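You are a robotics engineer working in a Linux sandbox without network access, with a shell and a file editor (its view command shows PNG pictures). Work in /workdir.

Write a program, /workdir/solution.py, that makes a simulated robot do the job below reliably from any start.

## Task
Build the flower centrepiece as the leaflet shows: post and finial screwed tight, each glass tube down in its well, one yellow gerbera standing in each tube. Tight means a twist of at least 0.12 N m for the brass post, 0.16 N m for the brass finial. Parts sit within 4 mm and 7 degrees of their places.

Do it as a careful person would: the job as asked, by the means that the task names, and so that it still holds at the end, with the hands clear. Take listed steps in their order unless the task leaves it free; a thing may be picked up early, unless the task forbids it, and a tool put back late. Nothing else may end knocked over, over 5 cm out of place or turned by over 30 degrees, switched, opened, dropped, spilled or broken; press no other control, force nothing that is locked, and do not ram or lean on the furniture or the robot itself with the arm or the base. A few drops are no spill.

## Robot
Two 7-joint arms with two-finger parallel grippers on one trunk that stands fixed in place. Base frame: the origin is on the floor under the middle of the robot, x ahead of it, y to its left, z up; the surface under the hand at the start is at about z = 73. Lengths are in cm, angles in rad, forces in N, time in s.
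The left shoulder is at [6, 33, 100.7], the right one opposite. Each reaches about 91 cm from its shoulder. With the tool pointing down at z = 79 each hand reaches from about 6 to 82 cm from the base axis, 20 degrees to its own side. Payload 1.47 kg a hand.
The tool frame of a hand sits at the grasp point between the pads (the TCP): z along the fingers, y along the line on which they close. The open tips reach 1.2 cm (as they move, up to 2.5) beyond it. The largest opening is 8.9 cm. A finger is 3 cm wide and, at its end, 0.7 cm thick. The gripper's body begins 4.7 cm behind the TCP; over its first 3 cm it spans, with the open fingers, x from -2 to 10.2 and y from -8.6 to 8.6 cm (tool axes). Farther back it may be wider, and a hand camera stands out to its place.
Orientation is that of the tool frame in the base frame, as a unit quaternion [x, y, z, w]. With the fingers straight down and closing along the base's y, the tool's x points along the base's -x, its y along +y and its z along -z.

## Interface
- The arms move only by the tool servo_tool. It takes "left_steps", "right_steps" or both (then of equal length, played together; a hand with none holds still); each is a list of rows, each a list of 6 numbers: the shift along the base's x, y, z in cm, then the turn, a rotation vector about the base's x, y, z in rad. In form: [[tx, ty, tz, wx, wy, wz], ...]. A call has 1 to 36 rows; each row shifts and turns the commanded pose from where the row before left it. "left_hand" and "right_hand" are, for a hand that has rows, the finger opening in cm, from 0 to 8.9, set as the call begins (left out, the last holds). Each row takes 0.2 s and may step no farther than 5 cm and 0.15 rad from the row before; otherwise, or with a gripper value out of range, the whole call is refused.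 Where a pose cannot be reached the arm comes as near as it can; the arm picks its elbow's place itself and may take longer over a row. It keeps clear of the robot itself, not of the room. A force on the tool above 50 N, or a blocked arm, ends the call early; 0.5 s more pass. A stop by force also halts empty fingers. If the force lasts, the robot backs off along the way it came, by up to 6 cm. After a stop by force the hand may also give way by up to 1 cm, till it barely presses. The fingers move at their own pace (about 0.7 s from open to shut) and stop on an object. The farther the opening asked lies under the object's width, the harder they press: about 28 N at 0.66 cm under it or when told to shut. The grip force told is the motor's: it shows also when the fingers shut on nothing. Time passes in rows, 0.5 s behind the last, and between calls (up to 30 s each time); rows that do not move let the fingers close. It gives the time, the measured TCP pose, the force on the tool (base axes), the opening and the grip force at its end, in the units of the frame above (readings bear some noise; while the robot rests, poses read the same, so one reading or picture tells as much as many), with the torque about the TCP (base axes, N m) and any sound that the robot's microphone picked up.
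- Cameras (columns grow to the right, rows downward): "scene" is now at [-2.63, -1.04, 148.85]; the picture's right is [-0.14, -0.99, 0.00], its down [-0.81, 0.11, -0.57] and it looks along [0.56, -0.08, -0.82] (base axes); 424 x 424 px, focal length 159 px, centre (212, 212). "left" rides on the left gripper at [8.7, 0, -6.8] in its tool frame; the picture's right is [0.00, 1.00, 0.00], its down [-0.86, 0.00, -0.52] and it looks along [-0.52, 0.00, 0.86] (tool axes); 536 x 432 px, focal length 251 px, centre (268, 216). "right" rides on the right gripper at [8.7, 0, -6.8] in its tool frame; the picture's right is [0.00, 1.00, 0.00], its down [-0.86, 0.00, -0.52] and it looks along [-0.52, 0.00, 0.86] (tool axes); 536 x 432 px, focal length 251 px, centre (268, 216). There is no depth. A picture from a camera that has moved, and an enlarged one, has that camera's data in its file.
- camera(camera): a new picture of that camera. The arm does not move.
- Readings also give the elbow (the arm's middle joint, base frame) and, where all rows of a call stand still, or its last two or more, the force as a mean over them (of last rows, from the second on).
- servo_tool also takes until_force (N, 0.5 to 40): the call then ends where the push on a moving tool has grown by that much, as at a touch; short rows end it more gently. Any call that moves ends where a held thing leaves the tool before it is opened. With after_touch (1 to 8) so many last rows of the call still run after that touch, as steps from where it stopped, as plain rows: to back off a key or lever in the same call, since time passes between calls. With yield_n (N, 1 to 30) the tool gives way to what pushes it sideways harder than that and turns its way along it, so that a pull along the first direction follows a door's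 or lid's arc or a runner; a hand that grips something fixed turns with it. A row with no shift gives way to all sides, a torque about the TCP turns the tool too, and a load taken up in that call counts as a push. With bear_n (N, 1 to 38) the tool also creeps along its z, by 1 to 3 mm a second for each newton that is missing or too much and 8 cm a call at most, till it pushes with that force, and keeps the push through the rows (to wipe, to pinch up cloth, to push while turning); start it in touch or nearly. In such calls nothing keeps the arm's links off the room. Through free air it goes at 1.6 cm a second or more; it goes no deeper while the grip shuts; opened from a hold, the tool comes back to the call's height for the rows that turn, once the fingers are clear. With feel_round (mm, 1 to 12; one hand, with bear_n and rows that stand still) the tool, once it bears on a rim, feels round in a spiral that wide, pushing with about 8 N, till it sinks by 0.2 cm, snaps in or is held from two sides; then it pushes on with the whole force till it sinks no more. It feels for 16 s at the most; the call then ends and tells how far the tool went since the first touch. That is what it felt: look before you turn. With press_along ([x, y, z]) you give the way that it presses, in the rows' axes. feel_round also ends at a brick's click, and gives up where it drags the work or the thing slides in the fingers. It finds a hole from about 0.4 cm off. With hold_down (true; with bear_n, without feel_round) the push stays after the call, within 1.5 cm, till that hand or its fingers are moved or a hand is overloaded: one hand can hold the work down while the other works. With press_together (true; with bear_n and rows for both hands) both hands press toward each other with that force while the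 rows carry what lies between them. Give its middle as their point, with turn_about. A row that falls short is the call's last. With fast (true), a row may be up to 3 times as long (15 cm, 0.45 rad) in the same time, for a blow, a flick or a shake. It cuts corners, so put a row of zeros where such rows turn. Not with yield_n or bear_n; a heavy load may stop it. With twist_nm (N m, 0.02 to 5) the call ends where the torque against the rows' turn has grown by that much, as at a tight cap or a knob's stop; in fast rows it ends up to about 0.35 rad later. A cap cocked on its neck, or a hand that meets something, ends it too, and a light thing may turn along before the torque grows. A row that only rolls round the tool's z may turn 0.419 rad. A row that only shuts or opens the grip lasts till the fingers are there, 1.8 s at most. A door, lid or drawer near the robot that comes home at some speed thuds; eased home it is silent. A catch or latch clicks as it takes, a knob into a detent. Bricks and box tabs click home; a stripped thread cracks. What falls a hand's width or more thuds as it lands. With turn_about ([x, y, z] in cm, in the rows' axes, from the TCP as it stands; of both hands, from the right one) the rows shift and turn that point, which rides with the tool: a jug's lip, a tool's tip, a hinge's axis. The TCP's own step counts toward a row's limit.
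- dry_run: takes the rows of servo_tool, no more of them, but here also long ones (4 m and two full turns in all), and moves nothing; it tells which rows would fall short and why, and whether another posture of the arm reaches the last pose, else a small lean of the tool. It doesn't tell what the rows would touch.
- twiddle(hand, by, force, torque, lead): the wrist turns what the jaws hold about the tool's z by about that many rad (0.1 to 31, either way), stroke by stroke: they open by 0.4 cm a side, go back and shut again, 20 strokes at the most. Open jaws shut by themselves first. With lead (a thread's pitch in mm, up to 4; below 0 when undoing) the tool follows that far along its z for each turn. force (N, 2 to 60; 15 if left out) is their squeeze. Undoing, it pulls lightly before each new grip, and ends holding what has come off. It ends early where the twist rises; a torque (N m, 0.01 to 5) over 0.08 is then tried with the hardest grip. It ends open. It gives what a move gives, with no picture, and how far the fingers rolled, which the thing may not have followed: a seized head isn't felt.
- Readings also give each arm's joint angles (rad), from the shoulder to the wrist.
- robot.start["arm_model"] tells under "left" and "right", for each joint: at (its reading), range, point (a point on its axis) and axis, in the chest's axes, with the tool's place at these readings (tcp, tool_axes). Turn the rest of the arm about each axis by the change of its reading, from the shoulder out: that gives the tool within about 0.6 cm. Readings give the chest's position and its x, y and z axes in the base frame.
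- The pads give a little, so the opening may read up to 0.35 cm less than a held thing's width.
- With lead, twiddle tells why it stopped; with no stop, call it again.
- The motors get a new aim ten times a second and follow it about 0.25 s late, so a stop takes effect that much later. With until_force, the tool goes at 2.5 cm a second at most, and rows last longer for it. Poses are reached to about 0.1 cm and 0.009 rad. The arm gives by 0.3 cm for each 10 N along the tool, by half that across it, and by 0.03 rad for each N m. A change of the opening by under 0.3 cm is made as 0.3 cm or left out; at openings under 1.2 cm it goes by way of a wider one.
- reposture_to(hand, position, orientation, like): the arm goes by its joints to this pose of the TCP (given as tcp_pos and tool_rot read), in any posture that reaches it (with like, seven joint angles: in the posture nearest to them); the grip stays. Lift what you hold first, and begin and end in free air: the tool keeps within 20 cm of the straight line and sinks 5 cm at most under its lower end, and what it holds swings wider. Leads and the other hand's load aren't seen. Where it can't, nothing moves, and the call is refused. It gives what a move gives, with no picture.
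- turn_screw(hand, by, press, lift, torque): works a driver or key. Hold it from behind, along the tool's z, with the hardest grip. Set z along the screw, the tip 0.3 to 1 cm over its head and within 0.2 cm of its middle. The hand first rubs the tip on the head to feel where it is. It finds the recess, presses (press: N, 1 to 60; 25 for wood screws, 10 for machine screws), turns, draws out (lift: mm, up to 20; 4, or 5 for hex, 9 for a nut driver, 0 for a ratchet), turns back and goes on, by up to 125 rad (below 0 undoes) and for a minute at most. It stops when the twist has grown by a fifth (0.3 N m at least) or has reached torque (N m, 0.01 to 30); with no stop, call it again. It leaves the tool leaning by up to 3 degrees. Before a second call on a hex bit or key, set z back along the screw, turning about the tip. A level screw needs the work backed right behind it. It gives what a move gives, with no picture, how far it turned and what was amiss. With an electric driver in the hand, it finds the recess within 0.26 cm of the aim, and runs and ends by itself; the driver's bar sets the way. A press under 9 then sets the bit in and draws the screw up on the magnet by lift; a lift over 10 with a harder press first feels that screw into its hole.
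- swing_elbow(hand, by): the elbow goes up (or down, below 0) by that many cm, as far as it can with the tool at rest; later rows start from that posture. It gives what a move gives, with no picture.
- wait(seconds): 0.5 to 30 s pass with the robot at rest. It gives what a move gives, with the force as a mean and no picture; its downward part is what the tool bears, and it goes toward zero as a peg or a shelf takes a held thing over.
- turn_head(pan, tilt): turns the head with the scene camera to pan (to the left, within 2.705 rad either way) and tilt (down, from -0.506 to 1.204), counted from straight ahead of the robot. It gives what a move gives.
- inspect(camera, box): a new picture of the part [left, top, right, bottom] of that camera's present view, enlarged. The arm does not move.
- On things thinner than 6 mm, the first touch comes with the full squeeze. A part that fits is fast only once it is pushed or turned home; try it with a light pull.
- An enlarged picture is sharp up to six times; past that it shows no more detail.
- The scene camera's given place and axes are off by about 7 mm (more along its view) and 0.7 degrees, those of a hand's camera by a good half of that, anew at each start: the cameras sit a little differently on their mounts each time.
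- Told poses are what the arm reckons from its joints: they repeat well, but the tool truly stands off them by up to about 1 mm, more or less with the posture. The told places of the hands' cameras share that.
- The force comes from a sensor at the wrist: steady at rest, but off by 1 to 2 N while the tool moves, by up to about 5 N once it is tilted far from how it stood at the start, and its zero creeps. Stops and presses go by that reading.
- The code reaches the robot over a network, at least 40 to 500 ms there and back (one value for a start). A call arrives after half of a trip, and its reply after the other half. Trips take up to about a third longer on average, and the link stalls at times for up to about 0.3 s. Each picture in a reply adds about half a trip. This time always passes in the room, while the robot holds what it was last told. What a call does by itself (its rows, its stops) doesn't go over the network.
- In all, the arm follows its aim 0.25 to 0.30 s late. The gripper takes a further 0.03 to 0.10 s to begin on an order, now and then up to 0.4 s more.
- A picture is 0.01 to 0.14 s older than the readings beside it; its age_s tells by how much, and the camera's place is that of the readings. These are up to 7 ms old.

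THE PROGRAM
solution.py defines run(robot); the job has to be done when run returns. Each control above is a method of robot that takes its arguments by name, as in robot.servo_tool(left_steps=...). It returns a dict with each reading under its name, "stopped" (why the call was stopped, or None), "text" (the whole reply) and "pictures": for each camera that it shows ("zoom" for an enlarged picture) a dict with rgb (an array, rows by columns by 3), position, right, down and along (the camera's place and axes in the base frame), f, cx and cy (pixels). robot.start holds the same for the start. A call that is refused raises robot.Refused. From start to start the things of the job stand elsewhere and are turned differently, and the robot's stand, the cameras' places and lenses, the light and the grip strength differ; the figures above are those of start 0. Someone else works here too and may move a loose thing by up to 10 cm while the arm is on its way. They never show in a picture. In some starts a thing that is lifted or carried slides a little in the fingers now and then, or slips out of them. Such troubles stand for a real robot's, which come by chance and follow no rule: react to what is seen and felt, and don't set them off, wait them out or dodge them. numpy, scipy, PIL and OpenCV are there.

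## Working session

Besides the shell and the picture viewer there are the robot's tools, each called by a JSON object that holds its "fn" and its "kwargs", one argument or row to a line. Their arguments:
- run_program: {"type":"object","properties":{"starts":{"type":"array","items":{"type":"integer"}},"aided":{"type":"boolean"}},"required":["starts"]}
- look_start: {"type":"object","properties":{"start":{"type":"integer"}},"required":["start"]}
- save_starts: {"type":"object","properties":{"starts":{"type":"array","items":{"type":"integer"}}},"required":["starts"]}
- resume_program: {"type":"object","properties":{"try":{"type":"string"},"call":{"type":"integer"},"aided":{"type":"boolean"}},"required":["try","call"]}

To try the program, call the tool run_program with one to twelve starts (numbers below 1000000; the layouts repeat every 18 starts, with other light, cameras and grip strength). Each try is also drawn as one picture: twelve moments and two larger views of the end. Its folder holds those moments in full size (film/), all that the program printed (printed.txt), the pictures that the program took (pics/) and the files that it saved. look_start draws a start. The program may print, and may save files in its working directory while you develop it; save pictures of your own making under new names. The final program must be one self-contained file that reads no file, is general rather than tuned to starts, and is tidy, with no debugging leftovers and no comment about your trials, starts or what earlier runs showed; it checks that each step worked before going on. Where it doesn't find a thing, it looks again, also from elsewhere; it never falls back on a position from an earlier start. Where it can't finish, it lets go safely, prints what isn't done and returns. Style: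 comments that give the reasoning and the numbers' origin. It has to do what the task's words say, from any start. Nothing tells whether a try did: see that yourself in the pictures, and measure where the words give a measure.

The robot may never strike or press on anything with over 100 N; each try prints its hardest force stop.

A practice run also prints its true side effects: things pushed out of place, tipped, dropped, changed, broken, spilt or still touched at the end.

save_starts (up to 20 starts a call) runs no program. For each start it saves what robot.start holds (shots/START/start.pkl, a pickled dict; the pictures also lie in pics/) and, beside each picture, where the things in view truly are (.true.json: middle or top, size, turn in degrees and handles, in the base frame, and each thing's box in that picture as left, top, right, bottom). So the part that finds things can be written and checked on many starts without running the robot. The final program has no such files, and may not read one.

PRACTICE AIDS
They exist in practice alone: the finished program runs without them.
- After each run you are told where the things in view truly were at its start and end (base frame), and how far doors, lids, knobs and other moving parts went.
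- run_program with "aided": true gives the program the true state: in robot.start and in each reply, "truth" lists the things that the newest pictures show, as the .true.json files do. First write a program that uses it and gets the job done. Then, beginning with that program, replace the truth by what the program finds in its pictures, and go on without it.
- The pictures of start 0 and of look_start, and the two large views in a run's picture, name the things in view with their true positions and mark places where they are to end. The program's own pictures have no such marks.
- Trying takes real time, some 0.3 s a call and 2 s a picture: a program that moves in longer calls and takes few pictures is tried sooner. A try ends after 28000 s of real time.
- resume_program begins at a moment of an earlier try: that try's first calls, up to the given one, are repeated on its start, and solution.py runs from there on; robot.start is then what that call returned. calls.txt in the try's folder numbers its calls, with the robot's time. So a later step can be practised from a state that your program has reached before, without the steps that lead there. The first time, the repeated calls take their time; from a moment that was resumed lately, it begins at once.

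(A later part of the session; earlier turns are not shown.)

```bash
cd /workdir; cat src/p0_head.py src/p6*.py
```

```text
"""Build the flower centrepiece: post, holder, finial, five tubes, five flowers.

Lengths are in cm and angles in degrees unless a name says otherwise.  A pose
of a hand is [x, y, z, yaw, lean, roll]: yaw is the heading of the side that
carries the camera, lean tips the fingers from straight down toward that side,
and roll tips them to its left.  Without roll the closing line is level.
"""
import collections
import contextlib
import itertools

import cv2
import numpy as np
from scipy import ndimage
from scipy.optimize import least_squares
from scipy.spatial import KDTree
from scipy.spatial.transform import Rotation

# The parts' sizes, measured in enlarged pictures and by touch.
TABLE = 73.0
FOOT_R, FOOT_TOP, FOOT_STUD_TOP = 8.5, TABLE + 1.8, TABLE + 3.1
WELL_CIRCLE, WELL_R, WELL_BOTTOM = 6.0, 1.37, TABLE + 1.0
POST_R, POST_BODY, POST_LENGTH, STUD_R = 1.1, 5.5, 8.1, 0.3
POST_TOP, STUD_TOP = FOOT_TOP + POST_BODY, FOOT_TOP + POST_LENGTH
HUB_R, HUB_HEIGHT, RING_OUT, RING_HEIGHT = 1.5, 1.6, 1.8, 0.85
HUB_TOP = POST_TOP + HUB_HEIGHT
FINIAL_OUTLINE = ((1.0, 0.0), (1.0, 1.1), (1.48, 1.4), (1.48, 2.3), (1.0, 2.8))  # radius, height
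FINIAL_R, FINIAL_BAND, FINIAL_HEIGHT = 1.5, 1.85, 2.8  # the band is its widest part
POST_SLIDE, FINIAL_SLIDE = 0.9, 0.4  # how far a part slides onto its stud before the thread begins
TUBE_R, TUBE_BORE_R, TUBE_LENGTH, TUBE_FLOOR = 1.3, 1.0, 10.0, 0.35
TUBE_TOP = WELL_BOTTOM + TUBE_LENGTH
STEM_R, STEM_LENGTH, HEAD_R, HEAD_AT, FLOWER_LENGTH = 0.3, 14.6, 3.0, 15.6, 16.4
HEART_R, HEART_AT = 0.65, 16.3
FLOWER_LEAN = 4.2  # with its end in the tube's middle and its stem on the rim

# The robot, from its description.
OPEN = 8.9
CAMERA_AT = np.array([8.66, 0.0, -6.775])
CAMERA_AXES = np.array([[0.0, 1.0, 0.0], [-0.856, 0.0, -0.517], [-0.517, 0.0, 0.856]])
CAMERA_TILT = 31.1  # at this lean the hand's camera looks straight down
ROW_TURN = 7.0  # a row may turn by 0.15 rad = 8.6 degrees
MAX_ROWS = 36
STILL = [0.0] * 6  # a row that does not move
LINK_R = 5.5  # half the thickness of the forearm and wrist

UP = np.array([0.0, 0.0, 1.0])


class Setback(Exception):
    """A step did not work out; looking again and trying anew may mend it."""


class NoWay(Setback):
    """A hand cannot get to where it should."""


def heading(angle):
    angle = np.radians(angle)
    return np.stack([np.cos(angle), np.sin(angle), np.zeros_like(angle)], -1)


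def bearing(vector):
    return float(np.degrees(np.arctan2(vector[1], vector[0])))


def wrap(angle, period=360.0):
    return (angle + period / 2) % period - period / 2


def unit(vector):
    return vector / np.linalg.norm(vector, axis=-1, keepdims=True)


def at_height(point, z):
    return np.array([point[0], point[1], z])


def apart(a, b):
    """Distance in the plan view."""
    return float(np.hypot(a[0] - b[0], a[1] - b[1]))


def pose_at(point, yaw, lean=0.0, roll=0.0):
    return np.array([*point, yaw, lean, roll], float)


def shifted(pose, shift):
    return pose + np.r_[shift, 0.0, 0.0, 0.0]


def turned_by(pose, yaw):
    return pose + [0.0, 0.0, 0.0, yaw, 0.0, 0.0]


def tool_axes(yaw, lean, roll=0.0):
    """The tool's x, y and z axes as columns."""
    angles = np.radians([yaw, lean, roll])
    (cy, cl, cr), (sy, sl, sr) = np.cos(angles), np.sin(angles)
    return (np.array([[cy, -sy * cr, sy * sr], [sy, cy * cr, -cy * sr], [0.0, sr, cr]])
            @ np.array([[cl, 0.0, sl], [0.0, -1.0, 0.0], [sl, 0.0, -cl]]))


def pose_of(point, axes):
    x, y, z = axes.T
    return pose_at(point, wrap(bearing(y) + 90), *np.degrees([np.arctan2(x[2], -z[2]), -np.arcsin(y[2])]))


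def tilting(axis):
    """The matrix of the least turn that takes the vertical into this axis."""
    return Rotation.from_rotvec(np.cross(UP, axis) / np.sinc(np.arccos(min(axis[2], 1.0)) / np.pi)).as_matrix()


def tipped(pose, pivot, axis):
    """The pose turned about a point by as much as the axis is from upright."""
    turn = tilting(axis)
    return pose_of(pivot + turn @ (pose[:3] - pivot), turn @ tool_axes(*pose[3:]))


def fingers(pose):
    """The direction in which the fingers point."""
    return tool_axes(*pose[3:])[:, 2]


def alike(pose, other, within=2.0):
    return np.linalg.norm(pose[:3] - other[:3]) < within and np.abs(wrap(pose[3:] - other[3:])).max() < 4 * within


def between(start, end, step, turn=ROW_TURN):
    """Poses from just after start to end, at most step and turn apart."""
    change = end - start
    count = max(np.linalg.norm(change[:3]) / step, np.linalg.norm(change[3:]) / turn, 1.0)
    return list(np.linspace(start, end, int(np.ceil(count)) + 1)[1:])


def tip_length(gap):
    """How far the finger tips reach past the TCP; they swing back as they open."""
    return float(np.interp(gap, [0.0, 3.0, 4.5, 7.0, OPEN], [2.5, 2.47, 2.35, 1.85, 1.2]))


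def hand_boxes(gap):
    """The hand as boxes [x0, x1, y0, y1, z0, z1] in the tool frame.

    The sizes come from pictures that one hand took of the other.  The first
    two boxes are the pads.
    """
    tip, half = tip_length(gap), gap / 2
    wide = float(np.interp(gap, [0.0, 4.5, OPEN], [5.4, 7.2, 8.6]))
    boxes = []
    for x, y0, y1, z0, z1 in ((1.6, half, half + 0.7, tip - 3.8, tip),
                              (1.2, half, half + 1.3, tip - 4.3, tip - 0.8),
                              (1.7, half, half + 2.4, tip - 6.0, tip - 3.8),
                              (1.9, half, (half + 2.4 + wide) / 2, -8.0, tip - 4.8),
                              (2.0, half, wide, -9.0, tip - 5.9)):
        boxes += [[-x, x, y0, y1, z0, z1], [-x, x, -y1, -y0, z0, z1]]
    boxes += [[-2.4, 2.4, -5.3, 5.3, -9.0, -4.7],  # body
              [-3.8, 3.8, -5.3, 5.3, -20.0, -9.0],  # body and flange
              [-5.8, -3.0, -1.8, 1.8, -12.3, -8.0],  # plug
              [7.6, 10.7, -1.4, 1.4, -10.0, -6.5],  # camera
              [3.0, 9.0, -1.0, 1.0, -13.3, -8.5]]  # its stalk
    return np.array(boxes)


def hand_corners(pose, gap):
    corners = hand_boxes(gap)[:, list(itertools.product((0, 1), (2, 3), (4, 5)))].reshape(-1, 3)
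    return pose[:3] + corners @ tool_axes(*pose[3:]).T


# --- Planning grips and ways --------------------------------------------------

# A grip: the point at a height on the thing's axis lies at a depth past the TCP, and by the offset toward the
# camera.  The turn is the hand's yaw, counted from the axis if the thing lies.  The fingers come down at the opening.
Grip = collections.namedtuple("Grip", "height depth turn lean roll opening offset", defaults=[0.0])

MARGIN = 0.35  # the least room that the hand keeps; close looks place things to about 0.1 cm
AMPLE = 1.5  # more room than this is no gain
BACK_OFF = 6.5  # takes the finger tips out from under a flower's head


def opening_for(part):
    return 2 * part.radius + 2.0


def grip_pose(thing, grip):
    if thing.upright:
        axes = tilting(thing.axis) @ tool_axes(grip.turn, grip.lean)
    elif thing.on_its_head:
        axes = tool_axes(grip.turn, grip.lean)
    else:
        roll = Rotation.from_rotvec(np.radians(grip.roll) * thing.axis).as_matrix()
        axes = roll @ tool_axes(grip.turn + bearing(thing.axis), grip.lean)
    return pose_of(thing.at(grip.height) - axes @ [grip.offset, 0.0, grip.depth], axes)


def hand_room(pose, gap, obstacles):
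    """How far the hand stays from the obstacles, and all but its finger tips from the table."""
    local = (obstacles - pose[:3]) @ tool_axes(*pose[3:])
    boxes = hand_boxes(gap)
    low, high = boxes[:, 0::2], boxes[:, 1::2]
    local = local[((local > low.min(0) - AMPLE) & (local < high.max(0) + AMPLE)).all(1)][:, None]
    room = np.linalg.norm(np.maximum(np.maximum(low - local, local - high), 0), axis=-1).min(initial=AMPLE)
    above = hand_corners(pose, gap)[:, 2] - TABLE
    return min(room, above[32:].min()) if above.min() > 0.05 else 0.0


def hand_clears(path, gap, obstacles, margin=MARGIN):
    return all(hand_room(pose, gap, obstacles) > margin for pose in path)


class Load:
    """A thing as it sits in the fingers, which centre it between them."""

    def __init__(self, thing, pose, grip):
        axes = tool_axes(*pose[3:])
        self.thing, self.taken_at, self.grip = thing, pose, grip
        self.base = (thing.base - pose[:3]) @ axes * [1, 0, 1]
        self.axis = unit(thing.axis @ axes * [1, 0, 1])
        self.points = (thing.surface() - pose[:3]) @ axes
        if isinstance(thing, Holder):
            self.spoke = (thing.rings(0.0)[0] - thing.base) @ axes

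    def surface(self, pose):
        return pose[:3] + self.points @ tool_axes(*pose[3:]).T

    def at(self, pose):
        """The thing where it is with the hand at this pose."""
        axes = tool_axes(*pose[3:])
        if isinstance(self.thing, Holder):
            axis = axes @ self.axis
            return Holder(pose[:3] + axes @ self.base, bearing(axes @ self.spoke @ tilting(axis)), axis)
        return type(self.thing)(pose[:3] + axes @ self.base, axes @ self.axis)

    def standing(self, base, yaw):
        """The pose of the hand at which the thing stands upright on this point."""
        lean = np.degrees(np.arctan2(self.axis[0], -self.axis[2]))
        return pose_at(base - tool_axes(yaw, lean) @ self.base, wrap(yaw), lean)

    def lying(self, laid):
        """The pose of the hand, its closing line level, at which the thing lies like this one."""
        side = np.sign(self.axis[0])  # whether its top end points toward the camera
        yaw = bearing(side * laid.axis)
        lean = np.degrees(np.arctan(self.axis[2] / self.axis[0]) + side * np.arcsin(laid.axis[2]))
        return pose_at(laid.base - tool_axes(yaw, lean) @ self.base, yaw, lean)


class Scene:
    """What stands where, and how a hand gets about in it."""

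    def __init__(self):
        self.foot = None
        self.loose = []  # the parts that lie about
        self.stacked = 0  # how many of post, holder and finial are on the foot
        self.fast = 0  # how many of them are screwed or clamped tight
        self.tubes = set()  # the wells that hold one
        self.flowers = {}  # the planted ones, by their wells
        self.clutter = np.zeros((0, 3))  # points on everything else
        self.bare = np.zeros((0, 3))  # points on the bare table

    def of_kind(self, kind):
        return [thing for thing in self.loose if isinstance(thing, kind)]

    def built(self):
        """The centrepiece as far as it is built."""
        foot = self.foot
        if foot is None:
            return []
        stack = [Post(at_height(foot.base, FOOT_TOP)), self.stacked > 1 and foot.holder(),
                 Finial(at_height(foot.base, HUB_TOP))]
        return ([foot] + stack[:self.stacked] + [foot.tube(index) for index in self.tubes] + [*self.flowers.values()])

    def obstacles(self, without=()):
        things = [thing for thing in self.loose + self.built() if thing not in without]
        return np.concatenate([self.clutter] + [thing.surface() for thing in things])

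    def ceiling(self):
        """The height above which neither a part nor the centrepiece is in the way."""
        return 2.0 + (WELL_BOTTOM + TUBE_FLOOR + FLOWER_LENGTH if self.flowers else HUB_TOP + FINIAL_HEIGHT)

    def way(self, arm, goal, gap, obstacles, load=None, start=None):
        """A way to a pose: straight up, across above everything, and straight down.

        start is a pose with its joints, if not the present ones.  Returns the
        three waypoints and the joints at the last, or None if there is no way.
        """
        start, joints = start or (arm.pose, arm.joints)
        tree = KDTree(obstacles) if len(obstacles) else None
        turn = wrap(goal[3] - start[3])
        for turn in (turn, turn - np.copysign(360.0, turn)):  # the short way round may run the wrist to its stop
            goal = np.r_[goal[:3], start[3] + turn, goal[4:]]
            sweep = [start] + between(start, goal, np.inf, 30.0)
            hang = max(pose[2] - hand_corners(pose, gap)[:, 2].min() for pose in sweep)
            if load:
                hang = max([hang] + [pose[2] - load.surface(pose)[:, 2].min() for pose in sweep])
            for level in self.ceiling() + hang + np.array([0.0, 12.0]):
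                up, over = (shifted(pose, max(level - pose[2], 0.0) * UP) for pose in (start, goal))
                rising = between(start, up, 2.5)
                # A level hand may run the wrist to its stop.  The last 10 cm can be left to the way across.
                reached = len(list(arm.chain.reach(joints, rising)))
                if reached < len(rising):
                    rising = rising[:max(reached - 1, len(rising) - 4, 1)]
                up = rising[-1]
                across, down = between(up, over, 2.5, 4.0), between(over, goal, 2.0)
                track = arm.chain.follow(joints, rising + across + down)
                if track is None:
                    break
                if not hand_clears(down, gap, obstacles):
                    return None
                links = np.concatenate([arm.chain.links(joints) for joints in track[::2] + track[-1:]])
                if links[:, 2].min() < TABLE + LINK_R + 1.0 or (tree and tree.query(links)[0].min() < LINK_R + 1.0):
                    break
                brushes = load and tree and any(tree.query(load.surface(pose))[0].min() < 1.0 for pose in across)
                if not brushes and hand_clears(across, gap, obstacles, 1.0):
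                    return [up, over, goal], track[-1]
        return None

    def ways(self, arm, goals, gap, obstacles, load=None, start=None, tries=20):
        """The ways to those of the (cost, pose, label) goals that have one, roomiest and cheapest first."""
        rooms = [hand_room(pose, gap, obstacles) for _, pose, _ in goals]
        ranked = sorted((cost - rooms[index] + 3.0 * sum(alike(pose, other) for other in arm.shunned), index)
                        for index, (cost, pose, _) in enumerate(goals) if rooms[index] > MARGIN)
        for _, index in ranked[:tries]:
            _, pose, label = goals[index]
            way, joints = self.way(arm, pose, gap, obstacles, load, start) or (None, None)
            planting = way and load and isinstance(load.thing, Flower) and load.at(pose).lean < 25.0
            if way and (not planting or self.can_part(arm, way[-1], joints, obstacles)):
                yield way, joints, label

    def can_part(self, arm, pose, joints, obstacles):
        """Whether the hand gets away from a flower that it plants at this pose: the head bars the way it came by."""
        back = shifted(pose, -BACK_OFF * fingers(pose))
        track = arm.chain.follow(joints, between(pose, back, 2.5))
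        return track and self.way_up(arm, opening_for(Flower), obstacles, None, (back, track[-1]))

    def way_up(self, arm, gap, obstacles, load=None, start=None):
        """The waypoints to a place high up, or none."""
        goals = arm.places_above(start[0] if start else arm.pose)
        return next(self.ways(arm, goals, gap, obstacles, load, start), [[]])[0]

    def choose_grip(self, arm, thing, grips, places, obstacles):
        """The best of the (cost, grip) pairs with which the thing can be taken and brought to one of its places."""
        opening = opening_for(thing)
        goals = [(cost, grip_pose(thing, grip), grip) for cost, grip in grips]
        for way, joints, grip in self.ways(arm, goals, opening, obstacles, tries=60):
            load = Load(thing, way[-1], grip)
            if next(self.ways(arm, places(load), opening, obstacles, load, (way[-1], joints)), None):
                return grip
        return None

    def way_out(self, arm, obstacles):
        """The poses by which a load that fell under the centrepiece's overhang gets out before it rises, if any."""
        tree, points = KDTree(np.concatenate([part.surface() for part in self.built()])), arm.load.surface(arm.pose)

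        def brushes(rise, aside):
            path = np.r_[np.linspace(0.5 * UP, rise * UP, 10), np.linspace(rise * UP, rise * UP + aside, 25),
                         aside + np.arange(rise, 20.0, 0.5)[:, None] * UP]
            return (tree.query(points + path[:, None], distance_upper_bound=0.5)[0] < 0.5).sum()

        if not brushes(1.0, 0.0 * UP):
            return []
        ways = [(rise, far * heading(way)) for far in (2.0, 4.0, 8.0, 12.0) for way in np.arange(0.0, 360.0, 30.0)
                for rise in (0.5, 2.0, 5.0)] + [(5.0, 0.0 * UP)]
        for rise, aside in sorted(ways, key=lambda way: brushes(*way) + np.linalg.norm(way[1]) - way[0]):
            up, out = shifted(arm.pose, rise * UP), shifted(arm.pose, rise * UP + aside)
            path = between(arm.pose, up, 1.0) + between(up, out, 1.0) + between(out, shifted(out, 15.0 * UP), 2.5)
            if arm.chain.follow(arm.joints, path) and hand_clears(path, arm.gap, obstacles):
                return [up, out]
        return []

    def spots(self, arms, without, least):
        """(Cost, point) pairs of bare places with at least this much room: open and handy ones are cheap."""
        room = KDTree(self.obstacles([without])[:, :2]).query(self.bare[:, :2])[0]
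        cost = np.where(room > least, 0.15 * np.maximum(10.0 - room, 0), np.inf)
        for arm in arms:  # a hand works best 35 to 55 cm from its shoulder
            reach = np.linalg.norm(self.bare[:, :2] - arm.shoulder[:2], axis=1)
            cost += 0.06 * np.maximum(np.abs(reach - 45.0) - 10.0, 0)
        cost += 0.005 * np.linalg.norm(self.bare - without.middle, axis=1)
        # What is dropped near the table's front edge rolls off it.
        cost += 0.12 * np.maximum(self.bare[:, 0].min(initial=np.inf) + 8.0 - self.bare[:, 0], 0)
        spots = []
        while np.isfinite(cost.min(initial=np.inf)) and len(spots) < 12:
            spots.append((cost.min(), self.bare[cost.argmin()]))
            cost[np.linalg.norm(self.bare - spots[-1][1], axis=1) < 4.0] = np.inf
        return spots


def low_grip(thing, height, turn, lean, offset=0.0, clear=0.25):
    """A grip on a fallen thing, as deep as leaves the tips' lower edge just clear of what it lies on."""
    cos, sin = np.cos(np.radians(lean)), np.sin(np.radians(lean))
    room = thing.at(height)[2] - thing.lowest() - clear - 1.6 * abs(sin) - offset * sin
    return Grip(height, 2.45 - room / cos, turn, lean, 0.0, opening_for(thing), offset)


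def fallen_finial_grips(finial, to_stand):
    """Grips on its band with a corner of the pads, from which the hand can turn it upright, or else level."""
    rise = (90.0 if to_stand else 0.0) - np.degrees(np.arcsin(finial.axis[2]))
    on_its_head, grips = finial.on_its_head, []
    for turn in np.arange(0.0, 360.0, 30.0) if on_its_head else (0.0, 180.0):
        for lean in np.arange(-35.0, 66.0, 5.0):
            # Near the table the camera bounds the lean one way, and the wrist the other.
            ends = [lean + rise, lean - rise] if on_its_head else [lean + rise * np.cos(np.radians(turn))]
            offset = -0.55 if lean > 0 else 0.7 if on_its_head else 0.15
            grips += [(max(abs(lean - 10), abs(end - 10)) / 40, low_grip(finial, FINIAL_BAND, turn, lean, offset))
                      for end in ends if -38.0 < end < 63.0]
        if on_its_head and not to_stand:  # this one needs the least room, but can only bring it elsewhere as it is
            grips += [(3.0 + offset, low_grip(finial, FINIAL_BAND, turn, -5.0, offset)) for offset in (0.0, 1.0)]
    return grips


def stem_grips(flower, to_stand):
    """Grips on a flower's stem: for planting it, or else any that gets hold of it.  Tilts are toward its head."""
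    rise, grips = np.degrees(np.arcsin(flower.axis[2])), []
    if to_stand:
        # The stem is best held above the part that goes into the tube.  The more the hand leans over the
        # head, the lower it must hold the stem to clear the petals, and the farther the flower has to slide.
        holds = [(0.0, 11.9, 18.0), (0.1, 12.1, 9.0), (0.2, 12.3, 0.0), (1.5, 11.2, 18.0), (1.5, 11.0, 27.0)]
        rolls = (0.0, -12.0, 12.0, -22.0, 22.0)
    else:
        holds = [(abs(height - 11.0) / 8 + abs(tilt) / 60, height, tilt) for height in (11.0, 8.5, 6.0, 4.0, 2.5)
                 for tilt in (-65.0, -50.0, -35.0, -20.0, 0.0, 15.0, 30.0) if height + tilt / 15 < 12.5]
        rolls = (0.0, -22.0, 22.0, -45.0, 45.0, -90.0, 90.0)
    for (cost, height, tilt), turn, roll in itertools.product(holds, (0.0, 180.0), rolls):
        lean = tilt - rise if turn else rise - tilt
        grip = Grip(height, 1.6, turn, lean, roll, opening_for(flower))
        if not to_stand and flower.at(height)[2] < TABLE + 2.0 and abs(lean) < 70.0:
            # Close to the table, only the lower corner of the pads gets round the stem.
            grip = low_grip(flower, height, turn, lean, -np.clip(lean / 20, -1.0, 1.0))._replace(roll=roll)
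        lean, roll = grip_pose(flower, grip)[4:]
        # Turned about, the hand plants with its camera and its wrist underneath, which need the height of a good tilt.
        if -45.0 < lean < 85.0 and abs(roll) < 46.0 and not (to_stand and turn and tilt < 18.0):
            grips.append((cost + abs(roll) / 30 + turn / 400, grip))
    return grips


def grips_for(thing, to_stand=False):
    """The (cost, grip) pairs that suit a thing as it stands or lies."""
    opening = opening_for(thing)
    if isinstance(thing, Flower):
        return stem_grips(thing, to_stand)
    if thing.upright:
        # The finger tips end a little above what lies round the part once it is in its place.
        tips = {"post": 3.0, "holder": RING_HEIGHT + 0.2, "finial": 1.1, "tube": TUBE_LENGTH - 2.4}[thing.name]
        leans = (0.0, 6.0) if isinstance(thing, Holder) else (0.0, 10.0, 20.0, 30.0)
        grips = [Grip(tips + 1.6 * np.sin(np.radians(lean)), 2.45, turn, lean, 0.0, opening)
                 for turn in np.arange(-165.0, 166.0, 15.0) for lean in leans]
        if isinstance(thing, Finial):  # where it has rolled against something, only the pads' edge gets at it
            grips += [grip._replace(offset=1.0) for grip in grips if not grip.lean]
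        return [(abs(grip.turn) / 400 + grip.lean / 25 + 3.0 * grip.offset, grip) for grip in grips]
    if isinstance(thing, Finial):
        return fallen_finial_grips(thing, to_stand)
    if to_stand:
        # The hand leans over the top end, so that it leans as far the other way once the thing stands.
        heights = (3.0, 2.2) if isinstance(thing, Post) else (6.5, 5.0)
        holds = ((0.0, 180.0, 45.0), (0.1, 180.0, 55.0), (0.2, 180.0, 35.0), (0.5, 180.0, 65.0),
                 (0.5, 0.0, -35.0), (0.6, 0.0, -25.0), (0.8, 0.0, -15.0))
        choices = [(cost + index / 5, height, turn, lean)
                   for index, height in enumerate(heights) for cost, turn, lean in holds]
    else:
        # Where one end has rolled against something, the other may still be free.
        half = (POST_BODY if isinstance(thing, Post) else TUBE_LENGTH) / 2
        choices = [(abs(lean) / 60 + abs(shift) / 3, half + shift + np.cos(np.radians(turn)) * lean / 30, turn, lean)
                   for turn in (0.0, 180.0) for lean in (0.0, 15.0, -15.0, 30.0, 45.0)
                   for shift in np.arange(-3.0, 4.0) * 1.25 if abs(shift) < half]
    return [(cost + extra, low_grip(thing, *choice, clear=clear))
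            for cost, *choice in choices for extra, clear in ((0.0, 0.25), (2.0, 0.55))]
```

```bash
cd /workdir; cat src/p7*.py
```

```text
# --- Handling -----------------------------------------------------------------

# Points round the head's mast, well out from it: the servo stops an elbow 10 cm from its middle.
MAST = np.concatenate([circle(np.array([-10.0, 0.0, z]), 8.0, count=16) for z in np.arange(TABLE, 150.0, 3.0)])
HOME_JOINTS = [0.0, -0.5, 0.0, 1.9, 0.0, 1.2, 0.0]  # elbow up, every joint far from its stops
SURVEY_X = (36.0, 53.0, 70.0)
SURVEY_Y = {"right": (-52.0, -33.0, -14.0), "left": (43.0, 24.0, 5.0)}
SURVEY_HEIGHT = 39.0  # keeps the finger tips above the leaflet


class Worker:
    """The two arms in the scene: getting about, looking, taking and setting down."""

    def __init__(self, robot):
        self.robot, self.scene = robot, Scene()
        self.left, self.right = Arm(robot, "left"), Arm(robot, "right")
        self.table = None  # its tones, known once the cameras are calibrated
        self.surveys = 0

    def home(self, arm):
        """Bring a hand high over its end of the table, with the arm in its best posture."""
        goal = arm.unwrapped(arm.home)
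        if apart(arm.pose, goal) < 0.5 and arm.pose[2] > goal[2] - 0.5:
            return
        # A move by the joints sags and swings wide, so it may only begin high up.
        highs = arm.places_above(arm.pose)
        for pose in self.scene.way_up(arm, arm.gap, self.obstacles(arm), arm.load):
            if not alike(pose, arm.pose, 0.05) and arm.move(pose):
                break
        for _, pose, _ in highs:  # where no way was foreseen, or it was cut short, feel for one
            if arm.tcp[2] < goal[2] - 4.0:
                note("feel home", pose.round(0))
                arm.rebase()
                arm.move(pose, until_force=8.0)
        arm.rebase()
        if arm.tcp[2] < goal[2] - 4.0:
            raise Setback(f"the {arm.side} hand does not get clear")
        try:
            arm.reposture(goal, HOME_JOINTS)
        except self.robot.Refused:  # by its joints the hand would stray too far: bring it there straight first
            arm.move(arm.unwrapped(goal))
            arm.rebase()
            with contextlib.suppress(self.robot.Refused):
                arm.reposture(goal, HOME_JOINTS)

    def obstacles(self, arm, without=()):
        other = self.left if arm is self.right else self.right
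        return np.concatenate([self.scene.obstacles(without), other.surface(), MAST])

    def travel(self, arm, goals, opening=None, without=(), legs=3):
        """Go to the best of the (cost, pose, label) goals, or with two legs to above it; returns its pose and label."""
        gap = arm.load.grip.opening if arm.load else opening or arm.gap
        for _ in range(2):
            for way, _, label in self.scene.ways(arm, goals, gap, self.obstacles(arm, without), arm.load):
                arm.goal = way[-1]
                for leg, pose in enumerate(way[:legs]):
                    if not alike(pose, arm.pose, 0.05):
                        arm.go(pose, step=3.0 if arm.load else 4.0, opening=opening if leg else None)
                return way[-1], label
            self.home(arm)  # its posture may be what stands in the way
        raise NoWay(f"the {arm.side} hand finds no clear way")

    def look(self, arm, target, radius, leans=(CAMERA_TILT,), yaws=None):
        """An enlarged picture of a point, by default from above, and by a clear line of sight if there is one."""
        if yaws is None:
            yaws, leans = bearing(target - arm.shoulder) + np.array([0.0, -35.0, 35.0, -70.0, 70.0]), (*leans, 42.0)
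        others, goals = self.scene.obstacles(), []
        tree = KDTree(others[np.linalg.norm(others - target, axis=1) > 4.0])
        for (rank, lean), yaw, back in itertools.product(enumerate(leans), yaws, (0.0, 6.0)):
            distance = max(22.0, 2.9 * radius) + back
            ray = target - np.arange(4.0, distance)[:, None] * (tool_axes(yaw, lean) @ CAMERA_AXES[2])
            cost = rank + abs(wrap(yaw - yaws[0], 180.0)) / 90 + back / 5 + 0.9 * (tree.query(ray)[0].min() < 1.3)
            goals.append((cost, viewpoint(target, distance, yaw, lean), None))
        self.travel(arm, goals, OPEN)
        return arm.photo(target, radius)

    def watch(self):
        """Put the right camera where it sees the left hand's work from the side."""
        target = at_height(self.scene.foot.base, TUBE_TOP + 8.0)
        goals = [(abs(yaw + 125) / 40 + abs(lean + 20) / 30, viewpoint(target, 34.0, yaw, lean), None)
                 for yaw in (-125.0, -110.0, -140.0, -95.0) for lean in (-20.0, -10.0, 0.0)]
        if not any(alike(pose, self.right.pose) for _, pose, _ in goals):
            self.home(self.left)
            self.travel(self.right, goals, OPEN)

    def overview(self, arm):
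        """Pictures of this hand's half of the table.  Each new survey takes them from other places."""
        shift = [0.0, -5.0, 4.0][self.surveys % 3]
        views = []
        for column, y in enumerate(SURVEY_Y[arm.side]):
            for x in SURVEY_X[::(-1) ** column]:
                pose = viewpoint(np.array([x - abs(shift) / 2, y + shift, TABLE]), SURVEY_HEIGHT, 0.0)
                if arm.chain.follow(arm.joints, between(arm.pose, pose, 3.0)):
                    arm.go(pose, opening=OPEN)
                    views.append(arm.photo())
        self.home(arm)
        return views

    def calibrate(self, arm, views, viewpoints, foot_known):
        """Find how the camera sits on its mount: it must show the same foot from every side."""
        foot = self.scene.foot
        top = at_height(foot.base, FOOT_TOP)
        views = [view for view in views if view.arm is arm and view.steepness(*top) > 0.8 and view.shows(top)]
        for distance, yaw, lean in viewpoints:
            with contextlib.suppress(Setback):  # not every place is within reach
                self.travel(arm, [(0.0, viewpoint(top, distance, yaw, lean), None)], OPEN)
                views.append(arm.photo(top, FOOT_R + 1.5))
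        self.home(arm)
        # The mount is off by about 0.4 cm and 0.4 degrees.
        spread = np.r_[np.array(foot.freedom()) * (0.02 if foot_known else 1.0), [0.6] * 3, [0.012] * 3]
        values, shares = fit(views, lambda trial: foot.varied(trial).shape(), np.zeros(len(spread)), spread,
                             (1.6, 0.8, 0.4, 0.2, 0.15), calibrate=True)
        note("calibrate", arm.side, len(views), values.round(3), shares.mean(1).round(2))
        if len(views) < 2 or shares.mean(1).min() < 0.3:
            arm.mount = np.zeros(6)
            raise Setback(f"the {arm.side} camera's pictures of the foot do not agree")
        self.scene.foot = foot.varied(values)
        marble = median_at(map(View.smooth, views), views, circle(top, 3.2)) - QUIET
        arm.white = (arm.white * marble / marble.mean()).astype(np.float32)

    def set_up(self, views):
        """Find the foot in the first pictures, calibrate both cameras on it, and learn the table's colour."""
        scene = self.scene
        # Till they are calibrated, the two cameras may disagree by over a centimetre.
        scene.foot = (find_foot([view for view in views if view.arm is self.right])
                      or find_foot([view for view in views if view.arm is self.left]))
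        if scene.foot is None:
            raise Setback("the foot is not to be seen")
        viewpoints = ((40, 0, 31), (26, 0, 31), (27, 80, 0), (27, -80, 0), (27, 0, 0))  # distance, yaw, lean
        self.calibrate(self.right, views, viewpoints, foot_known=False)
        yaw = bearing(scene.foot.base - self.left.shoulder)
        viewpoints = ((38, yaw, 40), (27, yaw, 40), (28, yaw + 30, 55), (26, yaw - 40, 45), (27, yaw, 15))
        self.calibrate(self.left, views, viewpoints, foot_known=True)
        views = best_views(views, scene.foot.base)
        self.table = median_at(map(View.tones, views), views, circle(scene.foot.base, FOOT_R + 2.5))

    def survey(self):
        """Look over the whole table and note where everything is."""
        scene = self.scene
        views = self.overview(self.right) + self.overview(self.left)
        self.surveys += 1
        if self.table is None:
            self.set_up(views)
        else:
            self.follow_foot(views)
        volume = Volume(views, self.table)
        flowers = find_flowers(views, volume, scene.foot)
        scene.loose = flowers + self.see_stack(views, find_brass(views, volume, flowers, scene.foot))
        if scene.fast == 3:
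            self.see_wells(views)
        self.see_loose_tubes(views, volume)
        self.map_clutter(volume)
        note("survey", [(thing.name, thing.middle.round(1), thing.upright) for thing in scene.loose])

    def see_stack(self, views, brass):
        """Find how many of post, holder and finial are on the foot; returns those of the others that are seen."""
        scene = self.scene
        holder = find_holder(views, scene.foot) if scene.fast < 3 else None
        if holder and apart(holder.base, scene.foot.base) < 0.5 and abs(holder.base[2] - POST_TOP) < 0.4:
            scene.stacked, scene.foot.twist = max(scene.stacked, 2), wrap(holder.angle - scene.foot.angle, 72.0)
            holder = None
        parts = [brass.get("post"), holder, brass.get("finial")]
        # A part that lies about has come off the stack.  One that slipped over its stud may have dropped onto it.
        scene.stacked = next((index for index in range(scene.fast, scene.stacked) if parts[index]), scene.stacked)
        if scene.stacked in (0, 2) and is_there(scene.foot.seated(Finial if scene.stacked else Post), views):
            scene.stacked += 1
        if scene.stacked < 2:
            scene.foot.twist = None
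        return [part for part in parts[scene.stacked:] if part]

    def see_loose_tubes(self, views, volume):
        """Take close looks at the likeliest tubes, standing ones first, till none is missing."""
        missing = 5 - len(self.scene.tubes)
        standing = [tube for tube, _ in find_standing_tubes(views) if self.is_free(tube)]
        self.map_clutter(volume, standing[:missing])

        def candidates():
            yield from standing[:missing + 2]
            yield from [tube for tube, _ in find_lying_tubes(views, self.table) if self.is_free(tube)][:missing + 2]

        likely = candidates()
        while len(self.scene.of_kind(Tube)) < missing and (tube := next(likely, None)):
            self.confirm(tube)

    def follow_foot(self, views):
        """Find the foot again in a survey's pictures, keeping the wells' numbers."""
        foot = self.scene.foot
        found = find_foot(views) if self.scene.stacked < 2 else find_foot(views, POST_TOP + RING_HEIGHT, RING_OUT)
        if found:  # flowers may hide too much of it
            foot = Foot(found.base, foot.angle + wrap(found.angle - foot.angle, 72.0), foot.twist)
        self.scene.foot = refine(foot, best_views(views, foot.base))[0]

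    def see_wells(self, views):
        """Find which tubes hold a flower, and whether a well that was thought empty holds a tube."""
        scene = self.scene
        filled = [well for well in scene.tubes if has_flower(scene.foot.tube(well), views)]
        scene.flowers = {well: scene.foot.flower(well) for well in filled}
        for well in set(range(5)) - scene.tubes:
            # Only from the side does a tube's rim stand clear of the holder's ring.
            scene.tubes.add(well)
            self.see_tube(well, self.look(self.right, *scene.foot.tube(well).sight(), leans=(0.0, 60.0)))

    def see_tube(self, well, view):
        """Check that a tube is down in this well.  One that stands too high counts as loose, to be put in anew."""
        place = self.scene.foot.tube(well)
        tube, shares = refine(place, [view])
        note("tube in well", well, (tube.at(TUBE_LENGTH) - place.at(TUBE_LENGTH)).round(2), shares.round(2))
        seen = shares.mean() > 0.55  # a tube matches by 0.7 and more, an empty ring by less than 0.5
        if not seen or tube.base[2] > WELL_BOTTOM + 0.45:
            self.scene.tubes.remove(well)
            if seen:
                self.scene.loose.append(tube)

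    def is_free(self, tube):
        """Whether no known thing takes up the place of this supposed tube."""
        points = np.concatenate([thing.surface() for thing in self.scene.loose + self.scene.built()])
        inside = np.linspace(tube.at(1.0), tube.at(TUBE_LENGTH - 1.0), 9)
        if tube.upright:  # from above, the holder's rings and the wells look much like a tube's rim
            rings = [ring for holder in self.scene.of_kind(Holder) for ring in holder.rings(0.0)]
            return (apart(tube.base, self.scene.foot.base) > FOOT_R
                    and KDTree(points[:, :2]).query(tube.base[:2])[0] > 1.0
                    and all(apart(tube.base, ring) > RING_OUT for ring in rings))
        return KDTree(points).query(inside)[0].min() > 0.9

    def confirm(self, tube):
        """Take a supposed tube into the scene if close looks bear it out."""
        arm = self.left if tube.middle[1] > 15.0 else self.right
        try:
            view = self.look(arm, *tube.sight())
        except Setback:
            return
        # The survey tells little of where along its axis a lying tube is.
        slides = (0.0,) if tube.upright else (0.0, -1.0, 1.0, -2.0, 2.0)
        tube, share = best_fit([Tube(tube.at(slide), tube.axis) for slide in slides], [view])
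        note("confirm", tube.base.round(2), tube.upright, round(share, 2))
        if tube.upright:
            if share > 0.65:  # a tube's rim matches by 0.8 and more, a socket of the stand by 0.5 at most
                self.scene.loose.append(tube)
        elif share > 0.4:  # a lying tube's sides match by 0.55 and more, the table's edge by 0.5 at most
            ends = [tube, tube.end_for_end()]
            glooms = [self.see_end(arm, one) for one in ends]
            note("ends", tube.middle.round(1), tube.axis.round(2), glooms)
            if np.ptp(glooms) > 0.1 and (max(glooms) > 0.3 or share > 0.65):
                self.scene.loose.append(ends[int(np.argmin(glooms))])

    def see_end(self, arm, tube):
        """The gloom behind a lying tube's top end; midway between open and closed if the camera does not get there."""
        yaws = bearing(tube.axis) + np.array([0.0, -20.0, 20.0])
        for yaws, leans in ((yaws, (-12.0, -2.0)), (yaws + 180.0, (72.0,))):
            with contextlib.suppress(Setback):
                return gloom(tube, self.look(arm, tube.at(TUBE_LENGTH - 1.0), 3.5, leans, yaws))
        return 0.25

    def examine(self, finial):
        """Find from above and from the side which way up the finial is."""
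        views = [self.look(self.right, *finial.sight(), leans) for leans in ((CAMERA_TILT,), (0.0, 60.0))]
        found, share = best_fit(finial_attitudes(at_height(finial.middle, finial.lowest())), views)
        note("examine", found.middle.round(2), found.axis.round(2), round(share, 2))
        if share < 0.5:
            raise Setback("the finial is not where it was")
        self.scene.loose[self.scene.loose.index(finial)] = found

    def map_clutter(self, volume, others=()):
        scene, plan = self.scene, volume.plan
        bare, heights = volume.ground(scene.loose + scene.built() + list(others))
        heights = ndimage.maximum_filter(heights, 2)
        points = np.dstack([plan.x, plan.y, TABLE + heights])[::3, ::3]
        scene.clutter = points[heights[::3, ::3] > 0]
        inner = ndimage.distance_transform_edt(ndimage.binary_closing(bare, iterations=2)) * plan.cell
        scene.bare = points[(inner[::3, ::3] > 3.5) & (heights[::3, ::3] == 0)]

    def see(self, thing, views):
        """Bring the scene up to date with the newest of these pictures of a loose thing."""
        found = refine(thing, views, (0.8, 0.4, 0.2, 0.12), stereo=thing.propped and len(views) > 1)[0]
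        shares = refine(found, views[-1:], (0.15,))[1]
        note("see", thing.name, found.base.round(2), found.axis.round(3), getattr(found, "angle", ""), shares.round(2))
        if max(shares[0], shares.mean()) < 0.35:  # the fingers may hide all but a part of its main outline
            views[-1].arm.shunned.append(views[-1].arm.goal)
            raise Setback(f"the {thing.name} is not where it was")
        self.scene.loose[self.scene.loose.index(thing)] = found
        return found

    def see_foot(self, arm, view=None):
        foot = self.scene.foot
        view = view or arm.photo(at_height(foot.base, FOOT_TOP + 2.0), FOOT_R + 2.5)
        found, shares = refine(foot, [view], (0.8, 0.4, 0.2, 0.12))
        note("foot", found.base.round(2), round(found.angle, 1), found.twist, shares.round(2))
        if np.sort(shares)[-4:].mean() < 0.4:  # the hand's load and the tubes hide many of the edges
            raise Setback("the foot is not where it was")
        self.scene.foot = found
        return view

    def take(self, arm, thing, places, to_stand=False):
        """Take a thing so that it can be brought to one of its places.  Returns False if no grip allows that."""
        scene = self.scene
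        if not grips_for(thing, to_stand):
            return False
        target, radius = thing.sight()
        try:
            views = [self.look(arm, target, radius, (CAMERA_TILT,) if thing.upright else (13.0, CAMERA_TILT))]
        except NoWay:
            return False
        thing = self.see(thing, views)
        for _ in range(2):
            grip = scene.choose_grip(arm, thing, grips_for(thing, to_stand), places, self.obstacles(arm, [thing]))
            if grip:
                break
            self.home(arm)
        else:
            return False
        note("grip", thing.name, np.round(grip, 2))

        # Look once more from just above it: it may have been moved while the hand came.
        pose, _ = self.travel(arm, [(0.0, grip_pose(thing, grip), None)], grip.opening, [thing], legs=2)
        rise = max(4.0, thing.surface()[:, 2].max() + 1.5 - hand_corners(pose, grip.opening)[:, 2].min())
        arm.go(shifted(pose, rise * UP), opening=grip.opening)
        thing = self.see(thing, views + [arm.photo(target, radius)])
        pose = arm.unwrapped(grip_pose(thing, grip))
        arm.go(shifted(pose, (rise - 1.0) * UP))
        arm.go(shifted(pose, 0.8 * UP), until_force=6.0)
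        arm.settle()
        arm.go(pose, step=0.4, until_force=6.0)
        gap = arm.grip(0.0)
        note("gripped", gap, arm.tcp - pose[:3], arm.force)
        if not -0.45 < gap - 2 * thing.radius < 0.2:
            arm.grip(grip.opening)
            raise Setback(f"the fingers did not close on the {thing.name}")
        scene.loose.remove(thing)
        arm.load = Load(thing, arm.measured(), grip)
        for pose in scene.way_out(arm, self.obstacles(arm)):
            note("way out", (pose - arm.pose).round(1))
            arm.go(pose, step=1.0, until_force=8.0)
        return True

    def let_go(self, arm):
        opening, arm.load = arm.load.grip.opening, None
        arm.grip(opening)

    def set_down(self, arm, goals):
        """Lower the load on the table at the best of these goals, till it touches."""
        pose, _ = self.travel(arm, goals, legs=2)
        arm.go(shifted(pose, 3.0 * UP))
        touched = arm.move(shifted(pose, -1.5 * UP), step=0.4, until_force=3.0)
        note("set down", arm.tcp - pose[:3], arm.force)
        arm.check_load()
        if not touched and arm.tcp[2] - pose[2] > 0.3:
            arm.give_up("it fell short")
        thing = arm.load.at(pose)
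        self.let_go(arm)
        self.scene.loose.append(thing)
        arm.rise(6.0)

    def standing_places(self, arm, load):
        return [(cost + abs(yaw) / 300, load.standing(spot, yaw), None)
                for cost, spot in self.scene.spots([arm], load.thing, 4.0) for yaw in np.arange(-160.0, 161.0, 20.0)]

    def resting_places(self, arm, load):
        """Poses that put the load on a bare spot just as it stood or lay when it was taken."""
        middle = at_height(load.thing.middle, load.thing.lowest())
        return [(cost, shifted(load.taken_at, spot - middle), None)
                for cost, spot in self.scene.spots([arm], load.thing, 8.0)]

    def shift(self, arm, thing, places, to_stand=False):
        """Move a thing to another place on the table; returns False if it can't be taken."""
        if not self.take(arm, thing, places, to_stand):
            return False
        self.set_down(arm, places(arm.load))
        return True

    def stand(self, arm, thing):
        """Stand a thing upright on an open spot."""
        return self.shift(arm, thing, lambda load: self.standing_places(arm, load), not thing.upright)

    def lay_open(self, arm, thing, taker, places):
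        """Lay a thing where the taker's hand has the room to take it and bring it upright to one of its places."""
        scene = self.scene
        self.home(self.left)
        self.home(self.right)
        obstacles = self.obstacles(taker, [thing])
        near_things, near_bare = KDTree(obstacles), KDTree(scene.bare[:, :2])

        def suits(laid):
            points = laid.surface()
            if near_things.query(points)[0].min() < 1.5 or near_bare.query(points[:, :2])[0].max() > 3.5:
                return False
            grips = [(cost, grip) for cost, grip in grips_for(laid, True)
                     if hand_room(grip_pose(laid, grip), grip.opening, obstacles) > 2 * MARGIN]
            return grips and scene.choose_grip(taker, laid, grips, places, obstacles)

        spots = scene.spots([arm, taker], thing, 4.0)
        ways = ((cost, spot, bearing(taker.shoulder - spot) + turn)
                for turn in (-70, 70, -35, 35, 0, -110, 110, -150, 150) for cost, spot in spots)
        # A round thing rolls a little when it is let go, so the choice has to hold to either side.
        good = ((cost, thing.lying(spot, way)) for cost, spot, way in ways
                if all(suits(thing.lying(spot, way + off)) for off in (-10.0, 10.0)))
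        choices = list(itertools.islice(good, 16))
        note("lay open", arm.side, [(laid.middle.round(0), round(bearing(laid.axis))) for _, laid in choices])

        def laying(load):
            return [(cost, load.lying(laid), None) for cost, laid in choices]

        return bool(choices) and self.shift(arm, thing, laying)

    def in_order(self, kind):
        """The loose things of a kind, those nearest the foot first: they would be the most in the way later."""
        foot = self.scene.foot
        things = self.scene.of_kind(kind)
        if not things:
            raise Setback(f"no loose {kind.name} is to be seen")
        if kind is Flower:
            # Of a heap the topmost comes first.  Else what counts is the place beyond the head, where the camera goes.
            return sorted(things, key=lambda flower: (sum(flower.lies_under(other) for other in things),
                                                      apart(flower.at(HEAD_AT + 5.0), foot.base)))
        return sorted(things, key=lambda thing: (not thing.upright, apart(thing.base, foot.base)))

    def make_ready(self, arm, index, places):
        """Do one thing that helps to take this loose part: stand it up, lay it open, or move a tube out of the way."""
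        loose = self.scene.loose  # a close look replaces the part in this list

        def on_the_spot(load):
            return [(0.0, load.standing(at_height(load.thing.middle, TABLE), yaw), None) for yaw in range(0, 360, 30)]

        if isinstance(loose[index], Flower):
            if any(self.lay_open(helper, loose[index], arm, places) for helper in (self.left, self.right)):
                return True
        elif not loose[index].upright:
            if (self.stand(arm, loose[index])
                    or any(self.lay_open(helper, loose[index], arm, on_the_spot) for helper in (self.right, self.left))
                    or self.shift(arm, loose[index], lambda load: self.resting_places(arm, load))):
                return True
        middle = loose[index].middle

        def far_off(load):
            return [goal for goal in self.standing_places(arm, load) if apart(goal[1], middle) > 18.0]

        near = [tube for tube in self.scene.of_kind(Tube) if tube.upright and 0.0 < apart(tube.base, middle) < 14.0]
        return any(self.shift(arm, tube, far_off) for tube in sorted(near, key=lambda tube: apart(tube.base, middle)))

    def fetch(self, arm, kind, places):
        """Take a part for one of its places, first making it ready for that if need be."""
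        for _ in range(8):
            if kind is Finial:
                self.examine(self.in_order(kind)[0])
            if kind is Flower:
                self.watch()
            order = [self.scene.loose.index(thing) for thing in self.in_order(kind)]
            for index in order:
                thing = self.scene.loose[index]
                if (thing.upright or kind is Flower) and self.take(arm, thing, places, kind is Flower):
                    return
                if kind is Flower and self.make_ready(arm, index, places):  # each planted one leaves less room
                    break
            else:
                if kind is Flower or not any(self.make_ready(arm, index, places) for index in reversed(order)):
                    break
        raise Setback(f"there is no room to take the {kind.name}")
```

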